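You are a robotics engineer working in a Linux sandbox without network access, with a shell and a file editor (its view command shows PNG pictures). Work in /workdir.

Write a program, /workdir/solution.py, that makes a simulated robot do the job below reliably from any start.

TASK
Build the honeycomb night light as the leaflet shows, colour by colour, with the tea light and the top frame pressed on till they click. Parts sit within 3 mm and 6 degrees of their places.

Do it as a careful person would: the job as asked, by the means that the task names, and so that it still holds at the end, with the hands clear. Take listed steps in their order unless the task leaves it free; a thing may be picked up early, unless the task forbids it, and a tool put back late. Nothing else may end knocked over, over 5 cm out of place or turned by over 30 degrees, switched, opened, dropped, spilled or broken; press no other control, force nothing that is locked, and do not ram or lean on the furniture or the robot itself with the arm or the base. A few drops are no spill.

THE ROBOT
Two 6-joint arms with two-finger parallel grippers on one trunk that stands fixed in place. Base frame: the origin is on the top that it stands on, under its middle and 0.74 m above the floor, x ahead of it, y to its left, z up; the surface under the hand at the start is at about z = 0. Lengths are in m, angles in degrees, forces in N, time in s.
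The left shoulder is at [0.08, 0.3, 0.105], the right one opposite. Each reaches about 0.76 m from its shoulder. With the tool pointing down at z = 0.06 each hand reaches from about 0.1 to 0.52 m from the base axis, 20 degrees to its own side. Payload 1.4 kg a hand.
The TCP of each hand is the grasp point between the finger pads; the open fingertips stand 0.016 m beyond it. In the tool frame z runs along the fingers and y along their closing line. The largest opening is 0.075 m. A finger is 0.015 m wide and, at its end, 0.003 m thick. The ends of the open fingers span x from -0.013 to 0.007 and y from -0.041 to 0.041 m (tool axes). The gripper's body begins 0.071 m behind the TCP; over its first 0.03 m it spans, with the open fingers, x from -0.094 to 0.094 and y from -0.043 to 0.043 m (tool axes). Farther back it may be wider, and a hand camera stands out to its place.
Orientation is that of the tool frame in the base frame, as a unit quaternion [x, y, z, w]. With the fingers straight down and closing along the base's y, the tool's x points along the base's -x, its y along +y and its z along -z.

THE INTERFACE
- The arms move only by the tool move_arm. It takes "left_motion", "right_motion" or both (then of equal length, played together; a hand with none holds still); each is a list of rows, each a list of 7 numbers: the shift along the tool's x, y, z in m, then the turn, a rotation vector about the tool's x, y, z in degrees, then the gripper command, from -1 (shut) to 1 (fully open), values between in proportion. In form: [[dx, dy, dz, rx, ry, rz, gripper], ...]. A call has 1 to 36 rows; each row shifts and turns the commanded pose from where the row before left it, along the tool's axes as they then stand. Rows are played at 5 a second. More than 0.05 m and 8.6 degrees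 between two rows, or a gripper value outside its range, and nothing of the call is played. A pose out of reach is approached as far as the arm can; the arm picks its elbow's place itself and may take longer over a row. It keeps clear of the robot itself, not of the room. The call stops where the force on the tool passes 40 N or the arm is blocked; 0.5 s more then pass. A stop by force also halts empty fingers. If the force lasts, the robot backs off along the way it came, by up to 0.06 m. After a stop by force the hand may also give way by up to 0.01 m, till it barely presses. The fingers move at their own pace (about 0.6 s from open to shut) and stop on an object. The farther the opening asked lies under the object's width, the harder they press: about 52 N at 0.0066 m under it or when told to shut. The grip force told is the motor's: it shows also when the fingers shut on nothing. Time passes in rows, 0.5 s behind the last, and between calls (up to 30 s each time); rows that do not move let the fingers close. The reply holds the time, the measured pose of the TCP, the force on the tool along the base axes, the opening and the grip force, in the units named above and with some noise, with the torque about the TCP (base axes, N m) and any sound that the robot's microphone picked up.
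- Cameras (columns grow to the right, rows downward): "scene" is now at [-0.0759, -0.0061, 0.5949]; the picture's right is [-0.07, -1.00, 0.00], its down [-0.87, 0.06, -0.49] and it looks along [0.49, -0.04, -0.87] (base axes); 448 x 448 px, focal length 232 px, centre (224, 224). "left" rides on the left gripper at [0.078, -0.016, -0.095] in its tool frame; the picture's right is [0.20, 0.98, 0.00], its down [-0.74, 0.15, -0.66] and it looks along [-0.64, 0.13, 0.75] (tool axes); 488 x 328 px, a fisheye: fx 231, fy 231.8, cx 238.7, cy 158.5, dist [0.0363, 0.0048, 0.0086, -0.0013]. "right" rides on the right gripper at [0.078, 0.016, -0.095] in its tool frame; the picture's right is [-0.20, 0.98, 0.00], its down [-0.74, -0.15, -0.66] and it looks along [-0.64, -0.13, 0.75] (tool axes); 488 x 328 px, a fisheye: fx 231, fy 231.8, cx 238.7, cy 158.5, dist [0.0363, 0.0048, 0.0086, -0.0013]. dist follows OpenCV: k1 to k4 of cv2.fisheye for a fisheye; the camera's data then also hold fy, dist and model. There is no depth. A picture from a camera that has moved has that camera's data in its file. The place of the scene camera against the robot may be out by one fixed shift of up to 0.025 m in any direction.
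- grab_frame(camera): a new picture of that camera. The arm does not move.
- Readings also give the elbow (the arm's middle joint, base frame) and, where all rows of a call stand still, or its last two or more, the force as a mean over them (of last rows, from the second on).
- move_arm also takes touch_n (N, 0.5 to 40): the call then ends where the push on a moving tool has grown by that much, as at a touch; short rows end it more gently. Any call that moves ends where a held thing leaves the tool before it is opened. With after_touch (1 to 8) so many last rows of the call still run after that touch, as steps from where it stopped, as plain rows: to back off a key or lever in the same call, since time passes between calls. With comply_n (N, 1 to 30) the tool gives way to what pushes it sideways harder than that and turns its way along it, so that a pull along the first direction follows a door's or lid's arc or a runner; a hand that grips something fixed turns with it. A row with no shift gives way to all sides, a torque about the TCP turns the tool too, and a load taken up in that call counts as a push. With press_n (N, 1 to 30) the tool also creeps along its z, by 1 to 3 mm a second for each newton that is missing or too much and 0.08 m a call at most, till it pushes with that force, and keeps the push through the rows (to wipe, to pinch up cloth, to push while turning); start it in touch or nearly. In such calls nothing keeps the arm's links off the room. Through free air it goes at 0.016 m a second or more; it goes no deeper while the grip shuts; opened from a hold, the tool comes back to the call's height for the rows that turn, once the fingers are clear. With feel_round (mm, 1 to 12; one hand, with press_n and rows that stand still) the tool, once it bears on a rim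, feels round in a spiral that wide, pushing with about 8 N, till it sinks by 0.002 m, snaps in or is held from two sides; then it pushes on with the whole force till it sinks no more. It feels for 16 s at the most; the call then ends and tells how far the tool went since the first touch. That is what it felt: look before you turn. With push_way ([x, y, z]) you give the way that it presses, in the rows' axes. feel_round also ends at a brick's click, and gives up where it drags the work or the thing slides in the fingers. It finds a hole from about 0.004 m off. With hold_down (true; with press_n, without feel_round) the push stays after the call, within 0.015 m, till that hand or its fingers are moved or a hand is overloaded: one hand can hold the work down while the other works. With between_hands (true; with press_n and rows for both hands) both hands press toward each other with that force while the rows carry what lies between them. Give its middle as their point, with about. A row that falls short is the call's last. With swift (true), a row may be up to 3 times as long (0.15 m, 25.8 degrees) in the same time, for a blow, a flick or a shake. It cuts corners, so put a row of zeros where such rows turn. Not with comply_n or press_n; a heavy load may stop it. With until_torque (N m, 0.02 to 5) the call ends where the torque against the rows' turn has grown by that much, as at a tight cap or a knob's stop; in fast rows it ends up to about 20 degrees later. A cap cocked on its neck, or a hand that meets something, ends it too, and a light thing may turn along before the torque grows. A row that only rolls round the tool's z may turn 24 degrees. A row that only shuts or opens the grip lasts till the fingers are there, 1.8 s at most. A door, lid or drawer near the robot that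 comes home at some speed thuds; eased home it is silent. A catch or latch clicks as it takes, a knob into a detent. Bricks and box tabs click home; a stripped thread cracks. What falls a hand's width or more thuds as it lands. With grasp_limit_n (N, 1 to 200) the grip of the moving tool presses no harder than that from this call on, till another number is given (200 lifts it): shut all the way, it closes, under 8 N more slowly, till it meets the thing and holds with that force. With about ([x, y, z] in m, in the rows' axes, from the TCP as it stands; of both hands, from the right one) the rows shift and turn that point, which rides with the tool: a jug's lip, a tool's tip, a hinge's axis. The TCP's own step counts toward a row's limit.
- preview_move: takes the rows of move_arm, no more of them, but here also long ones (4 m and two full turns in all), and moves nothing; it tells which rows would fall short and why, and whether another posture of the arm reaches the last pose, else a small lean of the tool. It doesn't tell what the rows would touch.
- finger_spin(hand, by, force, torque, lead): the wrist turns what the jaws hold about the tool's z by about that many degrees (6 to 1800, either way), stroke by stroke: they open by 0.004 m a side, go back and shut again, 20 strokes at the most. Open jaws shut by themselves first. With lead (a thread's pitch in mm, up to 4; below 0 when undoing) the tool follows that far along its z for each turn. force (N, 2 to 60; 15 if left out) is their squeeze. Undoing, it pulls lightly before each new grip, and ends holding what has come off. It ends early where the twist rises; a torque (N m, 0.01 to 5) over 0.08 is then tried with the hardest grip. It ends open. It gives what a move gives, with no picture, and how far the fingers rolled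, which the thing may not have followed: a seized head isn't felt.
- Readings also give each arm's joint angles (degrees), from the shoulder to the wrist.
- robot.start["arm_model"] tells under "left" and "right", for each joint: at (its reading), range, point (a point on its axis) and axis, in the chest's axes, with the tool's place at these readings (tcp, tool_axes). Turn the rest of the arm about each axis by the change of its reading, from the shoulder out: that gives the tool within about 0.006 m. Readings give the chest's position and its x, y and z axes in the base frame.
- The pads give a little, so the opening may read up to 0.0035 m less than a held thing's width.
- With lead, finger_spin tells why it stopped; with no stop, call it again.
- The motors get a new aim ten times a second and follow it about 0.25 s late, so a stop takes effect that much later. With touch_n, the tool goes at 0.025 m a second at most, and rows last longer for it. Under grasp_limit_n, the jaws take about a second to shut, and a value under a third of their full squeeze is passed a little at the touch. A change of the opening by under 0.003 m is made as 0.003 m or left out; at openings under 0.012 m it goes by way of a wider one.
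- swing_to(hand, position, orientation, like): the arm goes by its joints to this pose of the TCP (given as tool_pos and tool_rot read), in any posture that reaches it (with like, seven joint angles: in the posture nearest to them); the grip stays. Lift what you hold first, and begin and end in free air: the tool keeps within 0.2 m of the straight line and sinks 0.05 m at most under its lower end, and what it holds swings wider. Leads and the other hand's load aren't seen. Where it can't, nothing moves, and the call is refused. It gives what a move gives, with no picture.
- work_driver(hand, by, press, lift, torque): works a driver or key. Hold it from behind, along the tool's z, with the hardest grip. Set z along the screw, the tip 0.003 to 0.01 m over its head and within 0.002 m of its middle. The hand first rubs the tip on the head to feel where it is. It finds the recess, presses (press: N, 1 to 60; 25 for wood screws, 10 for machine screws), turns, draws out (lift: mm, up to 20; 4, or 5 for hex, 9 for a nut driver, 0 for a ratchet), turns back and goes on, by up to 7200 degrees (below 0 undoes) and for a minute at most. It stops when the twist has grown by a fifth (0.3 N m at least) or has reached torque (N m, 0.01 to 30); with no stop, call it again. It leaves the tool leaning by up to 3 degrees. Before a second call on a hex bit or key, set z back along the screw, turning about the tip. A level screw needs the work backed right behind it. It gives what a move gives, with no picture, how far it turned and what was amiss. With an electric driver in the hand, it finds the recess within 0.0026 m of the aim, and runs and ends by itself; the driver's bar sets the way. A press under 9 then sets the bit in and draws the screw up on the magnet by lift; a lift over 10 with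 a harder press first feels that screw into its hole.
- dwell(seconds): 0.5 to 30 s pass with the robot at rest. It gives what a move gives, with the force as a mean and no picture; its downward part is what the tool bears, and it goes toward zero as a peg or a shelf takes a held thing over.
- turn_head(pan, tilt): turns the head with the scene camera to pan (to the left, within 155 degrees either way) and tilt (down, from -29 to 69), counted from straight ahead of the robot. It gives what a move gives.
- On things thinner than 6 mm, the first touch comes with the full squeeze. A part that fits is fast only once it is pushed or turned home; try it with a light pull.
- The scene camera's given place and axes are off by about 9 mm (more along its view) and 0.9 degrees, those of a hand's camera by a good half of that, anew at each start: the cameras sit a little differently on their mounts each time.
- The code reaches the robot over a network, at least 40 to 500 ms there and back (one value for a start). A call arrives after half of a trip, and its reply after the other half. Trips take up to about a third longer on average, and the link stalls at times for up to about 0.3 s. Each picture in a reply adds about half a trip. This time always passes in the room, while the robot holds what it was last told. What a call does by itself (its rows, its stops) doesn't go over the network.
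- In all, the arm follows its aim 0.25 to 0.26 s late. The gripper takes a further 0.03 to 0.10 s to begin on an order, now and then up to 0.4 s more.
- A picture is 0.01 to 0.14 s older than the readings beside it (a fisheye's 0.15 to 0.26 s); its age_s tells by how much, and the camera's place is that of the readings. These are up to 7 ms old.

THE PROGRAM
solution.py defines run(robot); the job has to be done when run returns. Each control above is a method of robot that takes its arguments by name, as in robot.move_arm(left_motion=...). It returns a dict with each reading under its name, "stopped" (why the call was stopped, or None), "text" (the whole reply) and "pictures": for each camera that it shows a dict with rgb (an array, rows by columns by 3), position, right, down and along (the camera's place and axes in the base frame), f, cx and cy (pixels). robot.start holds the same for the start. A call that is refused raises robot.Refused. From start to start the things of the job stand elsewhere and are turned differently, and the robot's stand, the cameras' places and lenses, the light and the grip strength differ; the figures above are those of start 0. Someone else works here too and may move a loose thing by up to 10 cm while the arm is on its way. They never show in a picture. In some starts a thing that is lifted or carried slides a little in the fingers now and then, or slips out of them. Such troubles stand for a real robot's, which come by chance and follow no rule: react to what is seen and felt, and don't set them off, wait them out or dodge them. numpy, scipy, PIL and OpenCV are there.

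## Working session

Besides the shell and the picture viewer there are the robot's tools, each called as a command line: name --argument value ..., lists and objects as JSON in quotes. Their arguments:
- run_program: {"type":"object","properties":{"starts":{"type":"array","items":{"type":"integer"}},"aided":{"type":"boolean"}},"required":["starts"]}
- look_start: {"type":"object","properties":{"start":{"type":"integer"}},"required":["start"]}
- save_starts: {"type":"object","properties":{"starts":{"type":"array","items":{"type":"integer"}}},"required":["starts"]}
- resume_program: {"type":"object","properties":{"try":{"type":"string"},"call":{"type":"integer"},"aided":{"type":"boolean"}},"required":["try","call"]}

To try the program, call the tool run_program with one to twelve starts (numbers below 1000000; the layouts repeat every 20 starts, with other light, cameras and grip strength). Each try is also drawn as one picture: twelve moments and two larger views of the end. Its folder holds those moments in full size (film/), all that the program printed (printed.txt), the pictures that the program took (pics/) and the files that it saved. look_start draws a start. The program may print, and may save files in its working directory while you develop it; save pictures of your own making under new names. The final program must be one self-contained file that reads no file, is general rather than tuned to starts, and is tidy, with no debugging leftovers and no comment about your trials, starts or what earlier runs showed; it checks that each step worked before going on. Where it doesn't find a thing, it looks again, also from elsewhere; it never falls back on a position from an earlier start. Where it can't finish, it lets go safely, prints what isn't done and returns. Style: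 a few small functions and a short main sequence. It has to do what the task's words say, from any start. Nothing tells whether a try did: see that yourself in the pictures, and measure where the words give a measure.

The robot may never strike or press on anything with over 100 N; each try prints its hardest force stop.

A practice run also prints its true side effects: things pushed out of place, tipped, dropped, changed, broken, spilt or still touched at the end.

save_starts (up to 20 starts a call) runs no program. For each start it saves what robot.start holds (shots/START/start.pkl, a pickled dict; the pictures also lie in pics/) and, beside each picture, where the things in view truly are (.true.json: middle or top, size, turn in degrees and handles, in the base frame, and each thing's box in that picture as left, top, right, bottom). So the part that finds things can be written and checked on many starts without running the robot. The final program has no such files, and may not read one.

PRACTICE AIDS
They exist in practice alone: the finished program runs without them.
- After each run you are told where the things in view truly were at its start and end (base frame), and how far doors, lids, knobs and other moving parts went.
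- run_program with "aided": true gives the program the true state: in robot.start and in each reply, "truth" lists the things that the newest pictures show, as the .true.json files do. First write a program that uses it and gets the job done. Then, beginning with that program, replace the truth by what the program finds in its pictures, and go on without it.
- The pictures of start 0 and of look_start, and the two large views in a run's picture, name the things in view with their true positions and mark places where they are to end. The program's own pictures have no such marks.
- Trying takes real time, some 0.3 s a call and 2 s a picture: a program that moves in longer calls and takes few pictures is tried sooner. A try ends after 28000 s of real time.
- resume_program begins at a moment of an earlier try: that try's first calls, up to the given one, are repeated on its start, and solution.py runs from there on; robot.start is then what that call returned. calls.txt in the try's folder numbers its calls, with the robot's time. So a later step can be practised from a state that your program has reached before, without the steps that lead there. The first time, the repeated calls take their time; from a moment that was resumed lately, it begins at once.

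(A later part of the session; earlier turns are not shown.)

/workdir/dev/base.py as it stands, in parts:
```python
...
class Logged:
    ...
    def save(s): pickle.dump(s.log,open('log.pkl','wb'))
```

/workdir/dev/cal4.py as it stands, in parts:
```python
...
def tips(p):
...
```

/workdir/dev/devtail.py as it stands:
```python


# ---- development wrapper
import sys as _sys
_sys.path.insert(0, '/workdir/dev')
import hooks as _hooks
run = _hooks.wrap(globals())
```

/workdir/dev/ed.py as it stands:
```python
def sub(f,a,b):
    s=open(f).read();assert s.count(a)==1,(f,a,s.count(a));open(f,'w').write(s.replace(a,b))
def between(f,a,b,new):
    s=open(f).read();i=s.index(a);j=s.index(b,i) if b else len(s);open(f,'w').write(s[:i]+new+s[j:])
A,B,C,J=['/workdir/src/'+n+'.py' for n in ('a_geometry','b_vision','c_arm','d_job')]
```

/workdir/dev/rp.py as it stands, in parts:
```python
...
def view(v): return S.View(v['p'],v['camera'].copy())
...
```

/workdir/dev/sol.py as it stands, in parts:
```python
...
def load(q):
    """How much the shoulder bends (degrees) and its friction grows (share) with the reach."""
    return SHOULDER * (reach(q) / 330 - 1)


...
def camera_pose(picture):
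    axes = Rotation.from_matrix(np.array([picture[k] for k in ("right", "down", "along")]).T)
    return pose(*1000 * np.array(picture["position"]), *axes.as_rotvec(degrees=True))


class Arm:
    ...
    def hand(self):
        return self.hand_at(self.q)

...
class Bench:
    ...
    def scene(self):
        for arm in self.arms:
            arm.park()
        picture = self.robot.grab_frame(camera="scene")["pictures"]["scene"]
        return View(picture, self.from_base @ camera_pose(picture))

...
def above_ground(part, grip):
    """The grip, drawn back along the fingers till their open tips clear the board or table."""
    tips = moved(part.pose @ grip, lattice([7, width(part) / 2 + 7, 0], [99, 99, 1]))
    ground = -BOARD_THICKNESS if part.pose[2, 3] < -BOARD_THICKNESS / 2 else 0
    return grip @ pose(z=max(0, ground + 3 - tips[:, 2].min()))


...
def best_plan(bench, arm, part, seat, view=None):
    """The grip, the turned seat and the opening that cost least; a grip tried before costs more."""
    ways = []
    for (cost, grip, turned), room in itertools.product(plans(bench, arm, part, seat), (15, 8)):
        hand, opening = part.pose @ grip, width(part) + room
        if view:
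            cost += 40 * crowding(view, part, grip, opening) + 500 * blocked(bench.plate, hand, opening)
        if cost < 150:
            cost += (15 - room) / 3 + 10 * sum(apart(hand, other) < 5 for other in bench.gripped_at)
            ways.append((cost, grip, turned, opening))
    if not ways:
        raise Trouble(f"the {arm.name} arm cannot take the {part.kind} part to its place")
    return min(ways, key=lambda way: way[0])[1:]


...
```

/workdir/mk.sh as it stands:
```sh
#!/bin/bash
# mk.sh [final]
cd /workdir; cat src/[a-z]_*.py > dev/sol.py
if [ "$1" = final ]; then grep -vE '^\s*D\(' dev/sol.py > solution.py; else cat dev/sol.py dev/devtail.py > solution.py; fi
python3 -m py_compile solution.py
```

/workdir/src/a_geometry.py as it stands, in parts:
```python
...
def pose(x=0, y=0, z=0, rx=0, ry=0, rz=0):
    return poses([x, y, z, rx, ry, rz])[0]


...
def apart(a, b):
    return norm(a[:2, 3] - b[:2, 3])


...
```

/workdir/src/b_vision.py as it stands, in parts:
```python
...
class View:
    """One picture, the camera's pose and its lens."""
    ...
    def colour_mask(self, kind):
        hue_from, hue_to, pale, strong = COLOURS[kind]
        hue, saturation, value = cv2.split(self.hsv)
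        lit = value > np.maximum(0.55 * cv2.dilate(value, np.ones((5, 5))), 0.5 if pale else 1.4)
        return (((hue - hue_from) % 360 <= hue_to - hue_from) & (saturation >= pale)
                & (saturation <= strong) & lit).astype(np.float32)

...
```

```bash
cd /workdir; awk -F'[# ]' '$2>80 && $2<168' runs/033_start113/dbg.txt | cut -c1-130; python3 - <<'E'
import pickle
L=pickle.load(open('runs/033_start113/log.pkl','rb'))
for i,(n,k,r) in enumerate(L):
    if 84<i<168 and (r.get('truth') or r['right_finger_gap']<0.02):
        print(i,n,r.get('right_finger_gap'),[(x['centre'],x['yaw'],x['tilt']) for x in r.get('truth') or [] if x['name'].startswith('red') and x['centre'][1]<-0.1])
E
```

```text
#83 scene red [(0.94, [34.0, 222.0]), (0.94, [32.0, -128.0])]
#83 costs [[0.0]] 0 0
#85 measure red [  35.60 -127.47    7.00   -0.00    0.00   56.73] [(9, 42), (8, 40)]
#85 measure red [  35.69 -123.93    2.22   31.30   14.93   51.38] [(62, 85), (62, 85), (34, 77), (34, 69), (32, 68), (31, 64), (30
#85 plan right lean 19 31.0 heading 53 30
#87     track 0.91 0.94 [-1.67  0.45  1.49  1.31  0.57 -0.03]
#89     track 0.87 0.90 [-0.87  0.23  0.76  0.06  0.12  0.03]
#98     steer 8 [-0.26 -0.54 -0.19]
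#102 TROUBLE the grip missed the red part
#107 scene red [(0.96, [36.0, 222.0]), (0.94, [32.0, -128.0])]
#107 costs [[0.0]] 0 0
#109 measure red [  38.26 -125.88   -0.00   -0.00    0.00   52.85] [(14, 53), (10, 43)]
#109 measure red [  36.29 -123.74    1.10   29.19   13.22   52.14] [(59, 84), (33, 61), (27, 61), (27, 57), (27, 56), (26, 61), (2
#109 plan right lean 16 31.0 heading 54 30
#111     track 0.84 0.96 [-2.50  0.91  2.51  3.14  1.03 -0.33]
#113     track 0.93 0.92 [-0.45  0.01  0.41 -0.84  0.25 -0.09]
#118     steer 5 [-0.53 -0.26  0.15]
#122 TROUBLE the grip missed the red part
#127 scene red [(0.95, [36.0, 222.0]), (0.94, [32.0, -128.0])]
#127 costs [[0.0]] 0 0
#129 measure red [  38.73 -126.51   -0.00   -0.00    0.00   55.23] [(10, 45), (8, 39)]
#129 measure red [  35.61 -123.94    2.24   31.95   15.14   51.44] [(64, 87), (64, 87), (30, 74), (30, 59), (28, 62), (27, 63), (2
#129 plan right lean 19 31.0 heading 53 30
#131     track 0.86 0.91 [-1.92  0.43  1.96 -0.22  0.90 -0.26]
#133     track 0.76 0.89 [-1.66  0.68  1.81  0.83  0.75 -0.11]
#142     steer 8 [ 0.65 -1.25  0.00]
#144 TROUBLE the grip missed the red part
#149 scene red [(0.96, [32.0, -126.0]), (0.92, [34.0, 222.0])]
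#149 costs [[0.0]] 0 0
#151 measure red [  38.72 -123.74   -0.00   -0.00    0.00   52.48] [(10, 45), (3, 26)]
#151 measure red [  35.93 -120.84    1.91   32.54   13.77   48.94] [(61, 84), (28, 58), (26, 55), (25, 60), (25, 53), (24, 59), (2
#151 plan right lean 16 31.0 heading 51 30
#153     track 0.87 0.97 [-1.72  0.46  1.52  1.48  0.83 -0.18]
#155     track 0.91 0.89 [-0.61  0.18  0.54  0.27  0.26 -0.03]
#158     steer 3 [-0.01 -0.32 -0.12]
#163     track 0.75 0.89 [ 0.07 -0.19 -0.61 -0.40  0.77 -0.10]
#163   closed gap 14.7 [-4.07  0.55  0.82  2.21 -0.33 -0.24]
#165   lifted [ 1.25 -0.86 10.54]
#167     track 0.87 0.83 [-0.77  0.16  0.66  0.79  0.45  0.10]
#167     plate 0.81 [-21.54  -9.68  -0.06]
#167   over [-0.58 -0.44 40.06  0.43 -0.11 -0.29]
85 grab_frame None [([0.407, -0.161, 0.028], 50.0, 35)]
86 move_arm 0.0315 [([0.407, -0.161, 0.028], 50.0, 35)]
87 grab_frame None [([0.407, -0.161, 0.028], 50.0, 35)]
88 move_arm 0.0315 [([0.407, -0.161, 0.028], 50.0, 35)]
89 grab_frame None [([0.407, -0.161, 0.028], 50.0, 35)]
90 move_arm 0.0315 [([0.407, -0.161, 0.028], 50.0, 35)]
91 move_arm 0.0315 [([0.407, -0.161, 0.028], 50.0, 35)]
92 move_arm 0.0315 [([0.407, -0.161, 0.028], 50.0, 35)]
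93 move_arm 0.0315 [([0.407, -0.161, 0.028], 50.0, 35)]
94 move_arm 0.0315 [([0.407, -0.161, 0.028], 50.0, 35)]
95 move_arm 0.0315 [([0.407, -0.161, 0.028], 50.0, 35)]
96 move_arm 0.0315 [([0.407, -0.161, 0.028], 50.0, 35)]
97 move_arm 0.0315 [([0.407, -0.161, 0.028], 50.0, 35)]
98 move_arm 0.0315 [([0.407, -0.161, 0.028], 50.0, 35)]
99 move_arm 0.0311 [([0.407, -0.161, 0.028], 50.0, 35)]
100 move_arm 0.0311 [([0.407, -0.161, 0.028], 50.0, 35)]
101 move_arm 0.0311 [([0.407, -0.161, 0.028], 50.0, 35)]
102 move_arm 0.0 [([0.407, -0.161, 0.028], 50.0, 35)]
103 move_arm 0.0101 [([0.407, -0.161, 0.028], 50.0, 35)]
104 move_arm 0.0101 [([0.407, -0.161, 0.028], 50.0, 35)]
105 move_arm 0.0101 [([0.407, -0.161, 0.028], 50.0, 35)]
106 swing_to 0.0101 [([0.407, -0.161, 0.028], 50.0, 35)]
107 grab_frame None [([0.407, -0.161, 0.028], 50.0, 35)]
108 move_arm 0.0311 [([0.407, -0.161, 0.028], 50.0, 35)]
109 grab_frame None [([0.407, -0.161, 0.028], 50.0, 35)]
110 move_arm 0.0311 [([0.407, -0.161, 0.028], 50.0, 35)]
111 grab_frame None [([0.407, -0.161, 0.028], 50.0, 35)]
112 move_arm 0.0311 [([0.407, -0.161, 0.028], 50.0, 35)]
113 grab_frame None [([0.407, -0.161, 0.028], 50.0, 35)]
114 move_arm 0.0311 [([0.407, -0.161, 0.028], 50.0, 35)]
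115 move_arm 0.0311 [([0.407, -0.161, 0.028], 50.0, 35)]
116 move_arm 0.0311 [([0.407, -0.161, 0.028], 50.0, 35)]
117 move_arm 0.0311 [([0.407, -0.161, 0.028], 50.0, 35)]
118 move_arm 0.0311 [([0.407, -0.161, 0.028], 50.0, 35)]
119 move_arm 0.0308 [([0.407, -0.161, 0.028], 50.0, 35)]
120 move_arm 0.0308 [([0.407, -0.161, 0.028], 50.0, 35)]
121 move_arm 0.0308 [([0.407, -0.161, 0.028], 50.0, 35)]
122 move_arm 0.0 [([0.407, -0.161, 0.028], 50.0, 35)]
123 move_arm 0.0101 [([0.407, -0.161, 0.028], 50.0, 35)]
124 move_arm 0.0101 [([0.407, -0.161, 0.028], 50.0, 35)]
125 move_arm 0.0101 [([0.407, -0.161, 0.028], 50.0, 35)]
126 swing_to 0.0101 [([0.407, -0.161, 0.028], 50.0, 35)]
127 grab_frame None [([0.407, -0.161, 0.028], 50.0, 35)]
128 move_arm 0.0311 [([0.407, -0.161, 0.028], 50.0, 35)]
129 grab_frame None [([0.407, -0.161, 0.028], 50.0, 35)]
130 move_arm 0.0311 [([0.407, -0.161, 0.028], 50.0, 35)]
131 grab_frame None [([0.407, -0.161, 0.028], 50.0, 35)]
132 move_arm 0.0311 [([0.407, -0.161, 0.028], 50.0, 35)]
133 grab_frame None [([0.407, -0.161, 0.028], 50.0, 35)]
134 move_arm 0.0311 [([0.407, -0.161, 0.028], 50.0, 36)]
135 move_arm 0.0311 [([0.407, -0.161, 0.028], 50.0, 36)]
136 move_arm 0.0311 [([0.407, -0.161, 0.028], 50.0, 36)]
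137 move_arm 0.0311 [([0.407, -0.161, 0.028], 50.0, 36)]
138 move_arm 0.0311 [([0.407, -0.161, 0.028], 50.0, 36)]
139 move_arm 0.0311 [([0.407, -0.161, 0.028], 50.0, 36)]
140 move_arm 0.0311 [([0.407, -0.161, 0.028], 50.0, 36)]
141 move_arm 0.0311 [([0.407, -0.161, 0.028], 50.0, 36)]
142 move_arm 0.0311 [([0.407, -0.161, 0.028], 50.0, 36)]
143 move_arm 0.0311 [([0.407, -0.161, 0.028], 50.0, 36)]
144 move_arm 0.0 [([0.407, -0.158, 0.028], 47.0, 37)]
145 move_arm 0.0101 [([0.407, -0.158, 0.028], 47.0, 37)]
146 move_arm 0.0101 [([0.407, -0.158, 0.028], 47.0, 37)]
147 move_arm 0.0101 [([0.407, -0.158, 0.028], 47.0, 37)]
148 swing_to 0.0101 [([0.407, -0.158, 0.028], 47.0, 37)]
149 grab_frame None [([0.407, -0.158, 0.028], 47.0, 37)]
150 move_arm 0.0311 [([0.407, -0.158, 0.028], 47.0, 37)]
151 grab_frame None [([0.407, -0.158, 0.028], 47.0, 37)]
152 move_arm 0.0311 [([0.407, -0.158, 0.028], 47.0, 37)]
153 grab_frame None [([0.407, -0.158, 0.028], 47.0, 37)]
154 move_arm 0.0311 [([0.407, -0.158, 0.028], 47.0, 37)]
155 grab_frame None [([0.407, -0.158, 0.028], 47.0, 37)]
156 move_arm 0.0311 [([0.407, -0.158, 0.028], 47.0, 37)]
157 move_arm 0.0311 [([0.407, -0.158, 0.028], 47.0, 37)]
158 move_arm 0.0311 [([0.407, -0.158, 0.028], 47.0, 37)]
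159 move_arm 0.0308 [([0.407, -0.158, 0.028], 47.0, 37)]
160 move_arm 0.0308 [([0.407, -0.158, 0.028], 47.0, 37)]
161 move_arm 0.0311 [([0.407, -0.158, 0.028], 47.0, 37)]
162 move_arm 0.0147 [([0.406, -0.156, 0.029], 47.0, 35)]
163 grab_frame None [([0.406, -0.156, 0.029], 47.0, 35)]
164 move_arm 0.0147 [([0.408, -0.157, 0.04], 47.0, 34)]
165 grab_frame None [([0.408, -0.157, 0.04], 47.0, 34)]
166 move_arm 0.0147 []
167 grab_frame None []
```

```bash
cd /workdir; mv dev/exp.py dev/exp_edge.py; PYTHONPATH=dev:$PYTHONPATH python3 - <<'E'
from ed import *
sub(J,'"""The grip, drawn back along the fingers till their open tips clear the board or table."""','"""The grip, drawn back a little if the open tips would meet the board or the table."""')
sub(J,"grip @ pose(z=max(0, ground + 3 - tips[:, 2].min()))","grip @ pose(z=np.clip(ground + 3 - tips[:, 2].min(), 0, 1.5))")
sub(J,'''            cost += (15 - room) / 3 + 10 * sum(apart(hand, other) < 5 for other in bench.gripped_at)
''','''            cost += (15 - room) / 3 + room * abs(hand[2, 1])
            cost += 10 * sum(apart(hand, other) < 5 for other in bench.gripped_at)
''')
E
echo '{"bar":[0.45,0.05,0.3],"frame":[0.5,0.05,0.3],"light":[0.5,0.05,0.3],"most":9}' > dev/slip.json; ./mk.sh; cp -r src src_v6
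```

```text
(no output)
```

run_program --starts '[140,143,147,153,158]' --aided true

```text
start 140: the program ran to its end; ended at 187 s after 85 calls; force stops 0; side effects: none; picture: runs/036_start140/film.png
truly, at the start (base frame, m): dowelled hexagon plate middle [0.304, -0.029, 0.051], turned -87.0 degrees; blue drilled bar middle [0.238, 0.143, 0.031], turned 3.0 degrees; blue drilled bar middle [0.362, -0.152, 0.031], turned 3.0 degrees; blue drilled bar middle [0.343, 0.248, 0.031], turned 3.0 degrees; green drilled bar middle [0.35, 0.098, 0.031], turned 3.0 degrees; green drilled bar middle [0.236, 0.193, 0.031], turned 3.0 degrees; green drilled bar middle [0.254, -0.207, 0.031], turned 3.0 degrees; yellow drilled bar middle [0.234, 0.243, 0.031], turned 3.0 degrees; yellow drilled bar middle [0.364, -0.202, 0.031], turned 3.0 degrees; yellow drilled bar middle [0.348, 0.148, 0.031], turned 3.0 degrees; red drilled bar middle [0.252, -0.157, 0.031], turned 3.0 degrees; red drilled bar middle [0.346, 0.198, 0.031], turned 3.0 degrees; red drilled bar middle [0.24, 0.093, 0.031], turned 3.0 degrees; battery tea light middle [0.269, 0.304, 0.038], turned -87.0 degrees; hexagon top frame middle [0.317, -0.317, 0.032], turned -87.0 degrees; black craft board middle [0.304, -0.029, 0.014], turned -87.0 degrees
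truly, at the end (base frame, m): dowelled hexagon plate middle [0.304, -0.029, 0.051], turned -87.0 degrees; blue drilled bar middle [0.238, 0.143, 0.031], turned 3.0 degrees; blue drilled bar middle [0.362, -0.152, 0.031], turned 3.0 degrees; blue drilled bar middle [0.343, 0.248, 0.031], turned 3.0 degrees; green drilled bar middle [0.35, 0.098, 0.031], turned 3.0 degrees; green drilled bar middle [0.236, 0.193, 0.031], turned 3.0 degrees; green drilled bar middle [0.254, -0.207, 0.031], turned 3.0 degrees; yellow drilled bar middle [0.234, 0.243, 0.031], turned 3.0 degrees; yellow drilled bar middle [0.364, -0.202, 0.031], turned 3.0 degrees; yellow drilled bar middle [0.348, 0.148, 0.031], turned 3.0 degrees; red drilled bar middle [0.252, -0.157, 0.031], turned 3.0 degrees; red drilled bar middle [0.346, 0.198, 0.031], turned 3.0 degrees; red drilled bar middle [0.24, 0.093, 0.031], turned 3.0 degrees; battery tea light middle [0.269, 0.304, 0.038], turned -87.0 degrees; hexagon top frame middle [0.317, -0.317, 0.032], turned -87.0 degrees
Stopped: the left arm cannot reach that far. Not done: 1 light, 3 blue, 3 green, 3 yellow, 3 red, 1 frame

start 143: the program ran to its end; ended at 493 s after 217 calls; force stops 0; side effects: none; picture: runs/036_start143/film.png
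truly, at the start (base frame, m): dowelled hexagon plate middle [0.368, -0.013, 0.051], turned -91.0 degrees; blue drilled bar middle [0.314, 0.164, 0.031], turned -1.0 degrees; blue drilled bar middle [0.417, -0.139, 0.031], turned -1.0 degrees; blue drilled bar middle [0.426, 0.261, 0.031], turned -1.0 degrees; green drilled bar middle [0.423, 0.111, 0.031], turned -1.0 degrees; green drilled bar middle [0.315, 0.214, 0.031], turned -1.0 degrees; green drilled bar middle [0.306, -0.186, 0.031], turned -1.0 degrees; yellow drilled bar middle [0.316, 0.264, 0.031], turned -1.0 degrees; yellow drilled bar middle [0.416, -0.189, 0.031], turned -1.0 degrees; yellow drilled bar middle [0.424, 0.161, 0.031], turned -1.0 degrees; red drilled bar middle [0.307, -0.136, 0.031], turned -1.0 degrees; red drilled bar middle [0.425, 0.211, 0.031], turned -1.0 degrees; red drilled bar middle [0.313, 0.114, 0.031], turned -1.0 degrees; battery tea light middle [0.355, 0.323, 0.038], turned -91.0 degrees; hexagon top frame middle [0.362, -0.301, 0.032], turned -91.0 degrees; black craft board middle [0.368, -0.013, 0.014], turned -91.0 degrees
truly, at the end (base frame, m): dowelled hexagon plate middle [0.368, -0.013, 0.051], turned -91.0 degrees; blue drilled bar middle [0.314, 0.164, 0.031], turned -1.0 degrees; blue drilled bar middle [0.417, -0.139, 0.031], turned -1.0 degrees; blue drilled bar middle [0.426, 0.261, 0.031], turned -1.0 degrees; green drilled bar middle [0.423, 0.111, 0.031], turned -1.0 degrees; green drilled bar middle [0.315, 0.214, 0.031], turned -1.0 degrees; green drilled bar middle [0.306, -0.186, 0.031], turned -1.0 degrees; yellow drilled bar middle [0.315, 0.264, 0.031], turned 0.0 degrees; yellow drilled bar middle [0.416, -0.189, 0.031], turned -1.0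 degrees; yellow drilled bar middle [0.424, 0.161, 0.031], turned -1.0 degrees; red drilled bar middle [0.307, -0.136, 0.031], turned -1.0 degrees; red drilled bar middle [0.425, 0.211, 0.031], turned -1.0 degrees; red drilled bar middle [0.313, 0.114, 0.031], turned -1.0 degrees; battery tea light middle [0.365, 0.245, 0.045], turned -96.0 degrees; hexagon top frame middle [0.362, -0.301, 0.032], turned -91.0 degrees
Stopped: the light part is not where it was seen. Not done: 1 light, 3 blue, 3 green, 3 yellow, 3 red, 1 frame

start 147: the program ran to its end; ended at 1209 s after 727 calls; force stops 0; side effects: none; picture: runs/036_start147/film.png
truly, at the start (base frame, m): dowelled hexagon plate middle [0.348, -0.029, 0.051], turned -93.0 degrees; blue drilled bar middle [0.301, 0.15, 0.031], turned -3.0 degrees; blue drilled bar middle [0.393, -0.156, 0.031], turned -3.0 degrees; blue drilled bar middle [0.416, 0.243, 0.031], turned -3.0 degrees; green drilled bar middle [0.407, 0.093, 0.031], turned -3.0 degrees; green drilled bar middle [0.304, 0.199, 0.031], turned -3.0 degrees; green drilled bar middle [0.28, -0.2, 0.031], turned -3.0 degrees; yellow drilled bar middle [0.307, 0.249, 0.031], turned -3.0 degrees; yellow drilled bar middle [0.39, -0.206, 0.031], turned -3.0 degrees; yellow drilled bar middle [0.41, 0.143, 0.031], turned -3.0 degrees; red drilled bar middle [0.283, -0.15, 0.031], turned -3.0 degrees; red drilled bar middle [0.413, 0.193, 0.031], turned -3.0 degrees; red drilled bar middle [0.298, 0.1, 0.031], turned -3.0 degrees; battery tea light middle [0.348, 0.307, 0.038], turned -93.0 degrees; hexagon top frame middle [0.331, -0.316, 0.032], turned -93.0 degrees; black craft board middle [0.348, -0.029, 0.014], turned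 -93.0 degrees
truly, at the end (base frame, m): dowelled hexagon plate middle [0.344, -0.029, 0.051], turned -94.0 degrees; blue drilled bar middle [0.323, 0.014, 0.032], turned 26.0 degrees; blue drilled bar middle [0.391, -0.032, 0.032], turned 86.0 degrees; blue drilled bar middle [0.318, -0.068, 0.032], turned -34.0 degrees; green drilled bar middle [0.297, -0.026, 0.042], turned -94.0 degrees; green drilled bar middle [0.37, 0.01, 0.042], turned -34.0 degrees; green drilled bar middle [0.365, -0.071, 0.042], turned 26.0 degrees; yellow drilled bar middle [0.323, 0.014, 0.052], turned 26.0 degrees; yellow drilled bar middle [0.391, -0.032, 0.052], turned 86.0 degrees; yellow drilled bar middle [0.317, -0.069, 0.052], turned -34.0 degrees; red drilled bar middle [0.365, -0.072, 0.062], turned 26.0 degrees; red drilled bar middle [0.371, 0.011, 0.062], turned -34.0 degrees; red drilled bar middle [0.296, -0.025, 0.062], turned -94.0 degrees; battery tea light middle [0.344, -0.029, 0.046], turned -156.0 degrees; hexagon top frame middle [0.344, -0.029, 0.073], turned -94.0 degrees

start 153: the program ran to its end; ended at 760 s after 444 calls; force stops 0; side effects: none; picture: runs/036_start153/film.png
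truly, at the start (base frame, m): dowelled hexagon plate middle [0.356, -0.042, 0.051], turned -93.0 degrees; blue drilled bar middle [0.306, 0.136, 0.031], turned -3.0 degrees; blue drilled bar middle [0.402, -0.169, 0.031], turned -3.0 degrees; blue drilled bar middle [0.42, 0.231, 0.031], turned -3.0 degrees; green drilled bar middle [0.413, 0.081, 0.031], turned -3.0 degrees; green drilled bar middle [0.308, 0.186, 0.031], turned -3.0 degrees; green drilled bar middle [0.29, -0.214, 0.031], turned -3.0 degrees; yellow drilled bar middle [0.31, 0.236, 0.031], turned -3.0 degrees; yellow drilled bar middle [0.4, -0.219, 0.031], turned -3.0 degrees; yellow drilled bar middle [0.416, 0.131, 0.031], turned -3.0 degrees; red drilled bar middle [0.292, -0.164, 0.031], turned -3.0 degrees; red drilled bar middle [0.418, 0.181, 0.031], turned -3.0 degrees; red drilled bar middle [0.303, 0.086, 0.031], turned -3.0 degrees; battery tea light middle [0.351, 0.294, 0.038], turned -93.0 degrees; hexagon top frame middle [0.343, -0.329, 0.032], turned -93.0 degrees; black craft board middle [0.356, -0.042, 0.014], turned -93.0 degrees
truly, at the end (base frame, m): dowelled hexagon plate middle [0.354, -0.042, 0.051], turned -93.0 degrees; blue drilled bar middle [0.333, 0.0, 0.032], turned 28.0 degrees; blue drilled bar middle [0.402, -0.044, 0.032], turned 87.0 degrees; blue drilled bar middle [0.329, -0.083, 0.032], turned -33.0 degrees; green drilled bar middle [0.414, 0.081, 0.031], turned -3.0 degrees; green drilled bar middle [0.324, 0.087, 0.041], turned -8.0 degrees; green drilled bar middle [0.297, -0.185, 0.027], turned -14.0 degrees; yellow drilled bar middle [0.31, 0.236, 0.031], turned -3.0 degrees; yellow drilled bar middle [0.4, -0.219, 0.031], turned -3.0 degrees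; yellow drilled bar middle [0.416, 0.131, 0.031], turned -3.0 degrees; red drilled bar middle [0.295, -0.162, 0.031], turned -1.0 degrees; red drilled bar middle [0.418, 0.181, 0.031], turned -3.0 degrees; red drilled bar middle [0.304, 0.086, 0.031], turned -3.0 degrees; battery tea light middle [0.354, -0.042, 0.046], turned -162.0 degrees; hexagon top frame middle [0.343, -0.329, 0.032], turned -93.0 degrees
Stopped: simulated slip. Not done: 3 green, 3 yellow, 3 red, 1 frame

start 158: the program ran to its end; ended at 808 s after 383 calls; force stops 0; side effects: none; picture: runs/036_start158/film.png
truly, at the start (base frame, m): dowelled hexagon plate middle [0.339, -0.01, 0.051], turned -91.0 degrees; blue drilled bar middle [0.283, 0.165, 0.031], turned -1.0 degrees; blue drilled bar middle [0.39, -0.136, 0.031], turned -1.0 degrees; blue drilled bar middle [0.395, 0.264, 0.031], turned -1.0 degrees; green drilled bar middle [0.393, 0.114, 0.031], turned -1.0 degrees; green drilled bar middle [0.284, 0.215, 0.031], turned -1.0 degrees; green drilled bar middle [0.279, -0.185, 0.031], turned -1.0 degrees; yellow drilled bar middle [0.285, 0.265, 0.031], turned -1.0 degrees; yellow drilled bar middle [0.389, -0.186, 0.031], turned -1.0 degrees; yellow drilled bar middle [0.393, 0.164, 0.031], turned -1.0 degrees; red drilled bar middle [0.28, -0.135, 0.031], turned -1.0 degrees; red drilled bar middle [0.394, 0.214, 0.031], turned -1.0 degrees; red drilled bar middle [0.283, 0.115, 0.031], turned -1.0 degrees; battery tea light middle [0.323, 0.325, 0.038], turned -91.0 degrees; hexagon top frame middle [0.335, -0.298, 0.032], turned -91.0 degrees; black craft board middle [0.339, -0.01, 0.014], turned -91.0 degrees
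truly, at the end (base frame, m): dowelled hexagon plate middle [0.339, -0.01, 0.051], turned -91.0 degrees; blue drilled bar middle [0.283, 0.165, 0.031], turned -1.0 degrees; blue drilled bar middle [0.39, -0.136, 0.031], turned -1.0 degrees; blue drilled bar middle [0.395, 0.264, 0.031], turned -1.0 degrees; green drilled bar middle [0.393, 0.114, 0.031], turned -1.0 degrees; green drilled bar middle [0.284, 0.216, 0.031], turned -1.0 degrees; green drilled bar middle [0.279, -0.185, 0.031], turned -1.0 degrees; yellow drilled bar middle [0.284, 0.266, 0.031], turned 0.0 degrees; yellow drilled bar middle [0.389, -0.186, 0.031], turned -1.0 degrees; yellow drilled bar middle [0.393, 0.164, 0.031], turned -1.0 degrees; red drilled bar middle [0.28, -0.135, 0.031], turned -1.0 degrees; red drilled bar middle [0.394, 0.214, 0.031], turned -1.0 degrees; red drilled bar middle [0.283, 0.115, 0.031], turned -1.0 degrees; battery tea light middle [0.288, 0.254, 0.04], turned -139.0 degrees; hexagon top frame middle [0.335, -0.298, 0.032], turned -91.0 degrees
Stopped: no light part is to be seen. Not done: 1 light, 3 blue, 3 green, 3 yellow, 3 red, 1 frame
```

```bash
cd /workdir; grep "SLIP\|TROUBLE" runs/036_*/dbg.txt | grep -v "simulated" | sed 's/runs.036_start//;s/.dbg.txt//;s/TROUBLE//' | cut -c1-62
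```

```text
140:#39  the left arm cannot reach that far
140:#44  the left arm cannot reach that far
140:#49  the left arm cannot reach that far
140:#54  the left arm cannot reach that far
140:#59  the left arm cannot reach that far
140:#64  the left arm cannot reach that far
140:#69  the left arm cannot reach that far
140:#74  the left arm cannot reach that far
140:#79  the left arm cannot reach that far
140:#84  the left arm cannot reach that far
143:#51 SLIP light [-33.17 254.67  46.23  -0.02  -0.09  -0.77]
143:#68  the light part is not where it was seen
143:#83  the light part is not where it was seen
143:#98  the light part is not where it was seen
143:#117  the light part is not where it was seen
143:#136  the light part is not where it was seen
143:#155  the light part is not where it was seen
143:#174  the light part is not where it was seen
143:#193  the light part is not where it was seen
143:#212  the light part is not where it was seen
147:#148 SLIP blue [ 19.66 213.08  63.13  -0.39  -0.86  -2.04]
147:#178  the grip missed the blue part
147:#206  the grip missed the blue part
147:#232  the grip missed the blue part
147:#260  the grip missed the blue part
147:#289  the grip missed the blue part
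147:#399 SLIP green [ 26.30 126.83  75.49   0.15   0.15  -5.82
147:#423 SLIP green [ 12.96 112.84  77.93   1.69   0.36 -15.48
147:#557 SLIP red [ 36.16 231.72  36.80   0.14  -0.59  -0.88]
147:#604 SLIP red [ -72.70 -111.82   79.70    0.60   -1.02    
153:#188 SLIP green [ -53.15 -163.19   42.89   -0.07   -0.77  
153:#211 SLIP green [ -47.40 -148.19   53.27    0.33   -0.93  
153:#238 SLIP green [-37.81 134.58  78.18   0.85   0.26  -5.50
153:#264  the fingers do not line up with the green part
153:#292  the grip missed the green part
153:#317 SLIP green [ 53.09 136.38  37.71   0.22   0.00  -0.13
153:#347  the grip missed the green part
153:#373  the grip missed the green part
153:#405  the grip missed the green part
153:#437 SLIP green [ -46.74 -125.55   62.34   -0.44   -0.55  
158:#41  the light part is not where it was seen
158:#59 SLIP light [-90.98 275.24  40.47   0.08   0.02  -5.80]
158:#89 SLIP light [-77.82 214.54  56.70 -36.10   2.28   8.12]
158:#134  no light part is to be seen
158:#175  no light part is to be seen
158:#216  no light part is to be seen
158:#257  no light part is to be seen
158:#298  no light part is to be seen
158:#339  no light part is to be seen
158:#380  no light part is to be seen
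```

```bash
cd /workdir; head -24 runs/036_start140/dbg.txt | cut -c1-200; cat dev/rp.py | head -40
```

```text
#7 tips left [-1.26  3.68 -5.07] 0.34666781943420455
#9 tips right [ 3.16 -3.54 -3.34] 0.29548584751300816
#11 look left True jump [-11.13  -9.38  -0.38]
#11 measure plate [-20.24  -9.78  -0.01  -0.00   0.02  -0.20] [(248, 96)]
#13 measure plate [-20.30  -9.88  -0.01  -0.00   0.01  -0.21] [(221, 94)]
#15 measure plate [-20.09  -9.76  -0.00  -0.00  -0.01  -0.18] [(225, 93)]
#17 look left True jump [-0.90 -4.17  0.49]
#19 left errors [ 1.50 17.49  0.11  0.01  0.08  1.48  1.61 -0.45  0.22  1.89  1.64 -1.97 -1.90 -0.69  0.42  0.40 -0.29 -0.22]
#23 look right True jump [13.38 -4.45  6.59]
#23 measure plate [ 19.70 -10.12  -0.01  -0.01  -0.00   0.02] [(199, 88)]
#25 measure plate [ 19.52 -10.07  -0.00  -0.01   0.00  -0.20] [(227, 92)]
#27 measure plate [ 19.97 -10.28  -0.00  -0.01   0.00  -0.01] [(224, 90)]
#29 look right True jump [ 2.20  3.98  0.90]
#31 right errors [-0.77 14.16  0.26  0.06  0.08  1.56 -1.02 -0.17 -0.64 -3.68 -0.33  2.49 -1.97  0.17  0.17 -0.19 -0.63 -0.16]
#34 rough [308.00 -38.00   0.00   0.00   0.00   0.00] [308.00 -38.00   0.00   0.00   0.00   6.00]
#35 scene light []
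#39 TROUBLE the left arm cannot reach that far
#40 scene light []
#44 TROUBLE the left arm cannot reach that far
#45 scene light []
#49 TROUBLE the left arm cannot reach that far
#50 scene light []
#54 TROUBLE the left arm cannot reach that far
#55 scene light []
import sol as S, pickle, glob, numpy as np, cv2
from numpy.linalg import inv,norm
from vis0 import draw,tile
np.set_printoptions(precision=2,suppress=True,linewidth=190,floatmode='fixed',sign=' ')
def load(run):
    run='/workdir/runs/'+run;run=(glob.glob(run) or glob.glob(run+'*'))[0]
    L=__import__('logs').loadlog(run);V={v['call']:v for v in pickle.load(open(run+'/views.pkl','rb'))}
    for c,v in V.items(): v['p']=list(L[c][2]['pictures'].values())[0]
    return L,V
def view(v): return S.View(v['p'],v['camera'].copy())
def fingers(v): return S.Part('f',v['hand'],S.finger_shape(v['gap']))
```

```bash
cd /workdir; ls runs/036_start140/pics | grep png | sed -n 16,22p | tr '\n' ' '; python3 - <<'E'
from PIL import Image
import glob
f=sorted(glob.glob('runs/036_start140/pics/*scene.png'))[3];g=sorted(glob.glob('runs/036_start140/pics/*left.png'))
a=Image.open(f).convert('RGB');b=a.crop((70,240,170,330)).resize((500,450),Image.LANCZOS)
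S=Image.new('RGB',(950,450));S.paste(a,(0,0));S.paste(b,(450,0));S.save('v/a.png');print(f)
E
```

```text
041_right.png 045_scene.png 046_scene.png 048_right.png 053_scene.png 055_right.png 060_scene.png runs/036_start140/pics/046_scene.png
```

View /workdir/v/a.png

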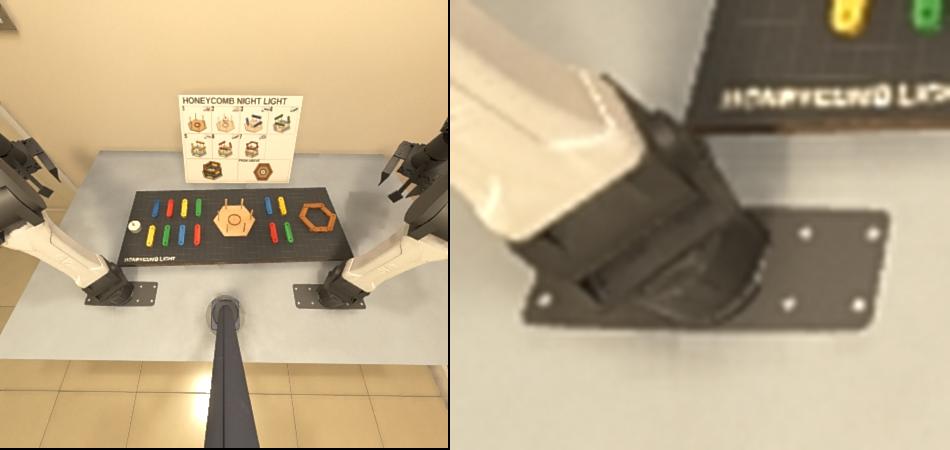

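```bash
cd /workdir; sed -n '/^def locate_camera/,/^def spot/p' src/b_vision.py
```

```text
def locate_camera(view, blockers, first):
    mask = bare_board(view, blockers)
    guess = view.camera
    for reach in [(20, 9, 9, 20)] if first else [(4, 1.2, 1.2, 1.5), (12, 4, 4, 4)]:
        search_grid(view, mask, reach)
        if snap_grid(view, mask) and snap_grid(view, mask):
            return True
        view.camera = guess
    return False


def footprint(shape, turn, cell):
    """A filter that gives 1 where a mask shows just the shape from above, with a clear margin."""
    gap = max(2, round(shape.radius / cell / 9))
    half = int(shape.radius / cell) + gap + 6
    inside = np.zeros((2 * half + 1,) * 2, np.uint8)
    for corners in shape.corners:
        uv = (moved(pose(rz=turn), corners)[:, 1::-1] / cell + half).round().astype(np.int32)
        cv2.fillConvexPoly(inside, cv2.convexHull(uv), 1)
    margin = cv2.dilate(inside, None, iterations=gap + 3) - cv2.dilate(inside, None, iterations=gap)
    return (inside / inside.sum() - 1.5 * margin / margin.sum()).astype(np.float32)


def flames(view, above):
    """Scores places by how well they show an orange dot on a pale disc."""
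    hue, saturation, _ = cv2.split(view.hsv)
    ring = (abs(np.hypot(*np.mgrid[-7:8, -7:8]) - 6) < 1).astype(np.uint8)
    dot = cv2.blur(sample(saturation * np.cos(np.radians(hue - 30)) ** 3, above(FLAME_MIDDLE)), (3, 3))
    disc = cv2.filter2D(sample(view.colour_mask("light"), above(LIGHT_HEIGHT)), -1, ring / ring.sum())
    return 5 * (dot - cv2.dilate(sample(saturation, above(FLAME_MIDDLE)), ring)) * (disc > 0.6)


def spot(view, kind, around, reach, built=(), raised=0):
```

```bash
cd /workdir; cat > dev/t25.py <<'E'
from rp import *
import sys
S.D=lambda *a:0
L,V=load(sys.argv[1]);v=V[int(sys.argv[2])]
p=v['p'];view=S.View(p,S.pose(z=-19)@S.camera_pose(p))
t=[x for x in L[0][2]['truth'] if 'light' in x['name']][0]
u,w=map(int,sys.argv[3:5])
print(view.rgb[w-2:w+6,u].astype(int).tolist());print(view.hsv[w-7:w+8,u])
ims=[view.rgb,255*np.dstack([view.colour_mask('light')]*3),255*np.dstack([view.hsv[...,1]]*3)]
cv2.imwrite('v/a.png',np.hstack([cv2.resize(i[w-20:w+20,u-20:u+20,::-1].astype(np.uint8),None,fx=8,fy=8,interpolation=0) for i in ims]))
E
python3 dev/t25.py 036_start140 35 135 226; grep -h "scene light" runs/0{19,2,3}*/dbg.txt | grep "^#3[0-9] " | sed 's/.*light \[*(*//;s/,.*//' | sort -n | tr '\n' ' '
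```

```text
[[255, 252, 206], [255, 254, 210], [255, 255, 214], [255, 255, 215], [255, 255, 217], [255, 255, 217], [183, 165, 126], [156, 136, 100]]
[[ 116.62    0.03    1.12]
 [ 191.48    0.09    1.91]
 [ 198.72    0.13    2.94]
 [ 191.54    0.11    3.29]
 [ 175.37    0.08    3.20]
 [ 165.89    0.08    3.12]
 [ 174.86    0.08    3.16]
 [ 186.06    0.11    3.30]
 [ 190.65    0.12    3.38]
 [ 191.88    0.12    3.32]
 [ 185.03    0.08    2.94]
 [ 114.39    0.04    2.36]
 [  56.89    0.07    1.94]
 [  48.41    0.08    1.65]
 [  44.60    0.08    1.29]]
] 0.25 0.27 0.3 0.35 0.37 0.38 0.39 0.41 0.44 0.54 0.58 0.59 0.59 0.62 0.66 0.67 0.71 0.74 0.76 0.78 0.8 0.81 0.84 0.84 0.85 1.0 1.0 1.01 1.04 1.04 1.06 1.08 1.12 1.15 1.18 
```

View /workdir/v/a.png

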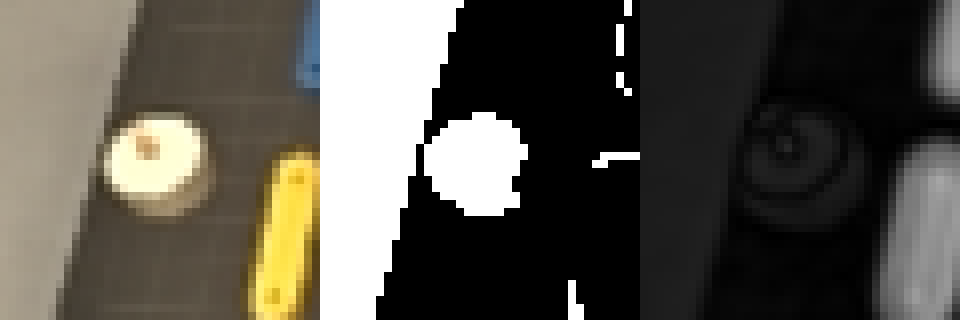

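```bash
cd /workdir; awk -F'[# ]' '$2>50 && $2<100' runs/036_start143/dbg.txt | cut -c1-170 | head -14; echo; awk -F'[# ]' '$2>59 && $2<135' runs/036_start158/dbg.txt | grep -v "track\|steer" | cut -c1-170 | head -22; python3 - <<'E'
import sys;sys.path.insert(0,'dev')
from rp import *
for r in ('036_start143','036_start158'):
    L,V=load(r);print(r,[c for c in V if 50<c<135],[ (x['centre'],x['tilt']) for x in L[-1][2]['truth'] if 'light' in x['name']])
E
```

```text
#51 SLIP light [-33.17 254.67  46.23  -0.02  -0.09  -0.77]
#53 TROUBLE simulated slip
#59     plate 0.96 [-20.17  -9.78  -0.10]
#59   seated 0.20 [-0.00  0.01 -1.87 -0.22 -0.19  0.00] [-0.03 -0.00 -0.10]
#62 scene light [(0.3, [-34.0, 248.0])]
#64 measure light [-29.23 251.06  -0.00  -0.00  -0.00  -1.37] [(6, 35)]
#64 measure light [-36.22 255.53   8.65  26.43  26.78   4.42] [(58, 100), (58, 100), (58, 100), (57, 100), (57, 100), (57, 100), (56, 100), (56, 100)]
#66 costs [[12.0]] 0 0
#68 TROUBLE the light part is not where it was seen
#74     plate 0.96 [-20.15  -9.76  -0.11]
#74   seated 0.18 [-0.00 -0.00  1.78 -0.01 -0.09  0.00] [-0.01  0.02 -0.11]
#77 scene light [(0.3, [-34.0, 248.0])]
#79 measure light [-28.50 250.42   0.00  -0.00  -0.00  -3.32] [(5, 33)]
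#79 measure light [-36.32 255.51   8.84  24.56  28.18  -1.16] [(61, 100), (58, 100), (58, 100), (56, 98), (55, 98), (54, 97), (53, 97), (53, 97)]

#61 TROUBLE simulated slip
#67     plate 0.94 [-20.23  -9.80  -0.17]
#67   seated 0.27 [-0.01 -0.01 -3.23  0.31 -0.22 -0.00] [-0.04 -0.14 -0.17]
#70 scene light []
#76 measure light [-89.21 286.00   0.00  -0.00  -0.00   1.23] [(5, 34)]
#76 measure light [-91.15 279.63   8.60 -37.04   3.92  12.96] [(50, 92), (50, 92), (50, 92), (49, 93), (49, 93), (49, 93), (49, 93), (48, 93)]
#78 costs [[0.0]] 0 0
#80 measure light [-91.58 289.05   0.00   0.00  -0.00  -0.50] [(5, 41)]
#80 measure light [-92.35 279.77   9.50 -39.36   2.03   5.63] [(46, 82), (44, 84), (44, 84), (44, 84), (44, 83), (43, 84), (43, 84), (43, 84)]
#80 plan left lean 7 52.0 heading 95 -60
#86   closed gap 35.4 [ 0.19 -0.75  1.91 -0.76 -0.42 -2.53]
#88   lifted [  0.79   0.56  13.41]
#89 SLIP light [-77.82 214.54  56.70 -36.10   2.28   8.12]
#91 TROUBLE simulated slip
#97     plate 0.93 [-20.20  -9.77  -0.16]
#97   seated 0.38 [ 0.01 -0.00 -3.55  0.16  0.28 -0.01] [-0.01 -0.12 -0.16]
#100 scene light [(0.25, [-72.0, 266.0])]
#134 TROUBLE no light part is to be seen
036_start143 [59, 62, 64, 68, 74, 77, 79, 83, 89, 92, 94, 98, 104, 107, 109, 113, 117, 123, 126, 128, 132] [([0.365, 0.245, 0.045], 39)]
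036_start158 [52, 56, 58, 67, 70, 72, 76, 80, 82, 84, 86, 88, 97, 100, 102, 106, 110, 112, 114, 116, 118, 120, 124, 126, 128, 130, 132, 134] [([0.288, 0.254, 0.04], 82)]
```

```bash
cd /workdir; python3 - <<'E'
import sys;sys.path.insert(0,'dev')
from rp import *
ims=[]
for r,cs in (('036_start143',(64,68)),('036_start158',(102,112))):
    L,V=load(r)
    ims+=[V[c]['p']['rgb'][...,::-1] for c in cs]
cv2.imwrite('v/a.png',np.vstack([np.hstack(ims[:2]),np.hstack(ims[2:])]))
E
```

```text
(no output)
```

View /workdir/v/a.png

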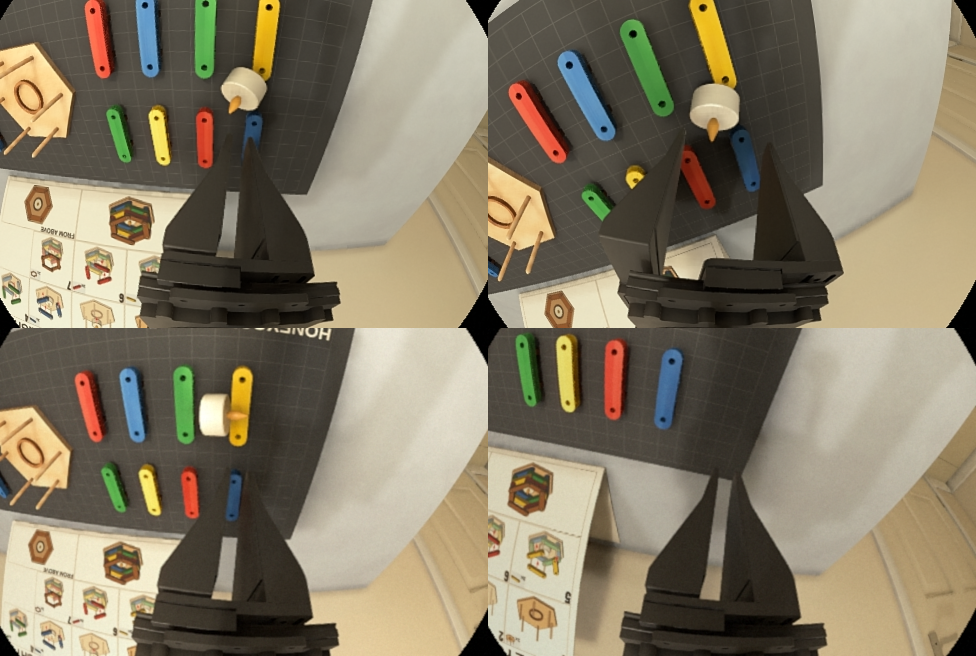

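save_starts --starts '[300,301,302,303,304,305,306,307,308,309,310,311,312,313,314,315,316,317,318,319]'

```text
shots/300: start.pkl, pics/000_scene.true.json, pics/000_right.true.json, pics/000_left.true.json
shots/301: start.pkl, pics/000_scene.true.json, pics/000_right.true.json, pics/000_left.true.json
shots/302: start.pkl, pics/000_scene.true.json, pics/000_right.true.json, pics/000_left.true.json
shots/303: start.pkl, pics/000_scene.true.json, pics/000_right.true.json, pics/000_left.true.json
shots/304: start.pkl, pics/000_scene.true.json, pics/000_right.true.json, pics/000_left.true.json
shots/305: start.pkl, pics/000_scene.true.json, pics/000_right.true.json, pics/000_left.true.json
shots/306: start.pkl, pics/000_scene.true.json, pics/000_right.true.json, pics/000_left.true.json
shots/307: start.pkl, pics/000_scene.true.json, pics/000_right.true.json, pics/000_left.true.json
shots/308: start.pkl, pics/000_scene.true.json, pics/000_right.true.json, pics/000_left.true.json
shots/309: start.pkl, pics/000_scene.true.json, pics/000_right.true.json, pics/000_left.true.json
shots/310: start.pkl, pics/000_scene.true.json, pics/000_right.true.json, pics/000_left.true.json
shots/311: start.pkl, pics/000_scene.true.json, pics/000_right.true.json, pics/000_left.true.json
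shots/312: start.pkl, pics/000_scene.true.json, pics/000_right.true.json, pics/000_left.true.json
shots/313: start.pkl, pics/000_scene.true.json, pics/000_right.true.json, pics/000_left.true.json
shots/314: start.pkl, pics/000_scene.true.json, pics/000_right.true.json, pics/000_left.true.json
shots/315: start.pkl, pics/000_scene.true.json, pics/000_right.true.json, pics/000_left.true.json
shots/316: start.pkl, pics/000_scene.true.json, pics/000_right.true.json, pics/000_left.true.json
shots/317: start.pkl, pics/000_scene.true.json, pics/000_right.true.json, pics/000_left.true.json
shots/318: start.pkl, pics/000_scene.true.json, pics/000_right.true.json, pics/000_left.true.json
shots/319: start.pkl, pics/000_scene.true.json, pics/000_right.true.json, pics/000_left.true.json
```

```bash
cd /workdir; cat dev/t24.py; ls shots | wc -l; nproc
```

```text
"""plate spotting, with the plate pasted near the board's edge"""
from rp import *
import json
for n in [*range(200,220),*range(20)]:
    st=pickle.load(open(f'shots/{n}/start.pkl','rb'));p=dict(st['pictures']['scene']);cam=S.pose(z=-19)@S.camera_pose(p);v=S.View(p,cam)
    sp=S.spot(v,'plate',S.pose(330),(250,450));pl=sp[0][1];s='%d %s'%(n,[int(100*c[0]) for c in sp[:2]])
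    s+=' f%s'%[int(100*c[0]) for c in S.spot(v,'frame',pl.pose,(230,460))[:2]]
    vv,uu=np.mgrid[:448,:448];r=v.rays(np.c_[uu.ravel(),vv.ravel()]);W=cam[:3,3]+r*((8-cam[2,3])/np.minimum(r[:,2:],-.01))
    m=cv2.dilate(1-v.uncovered([pl]),None,iterations=3);rgb=p['rgb'];bg=np.median(rgb[(cv2.dilate(m,None,iterations=2)-m)>0],0)
    bright=(m*(v.hsv[...,2]>1.25)).astype(np.float32)
    for sh in ((88,30,0),(-88,-30,0)):
        uv=v.project(W-sh).reshape(448,448,2);a=S.sample(bright,uv)[...,None];im=np.where(m[...,None]>0,bg,rgb)*(1-a)+a*S.sample(rgb,uv)
        q=S.spot(S.View(dict(p,rgb=im),cam),'plate',S.pose(330),(250,450))
        s+=' %s/%.0f'%([int(100*c[0]) for c in q[:2]],norm(q[0][1].pose[:3,3]-pl.pose[:3,3]-sh))
    print(s,end=' ;' if n%2==0 else '\n')
60
2
```

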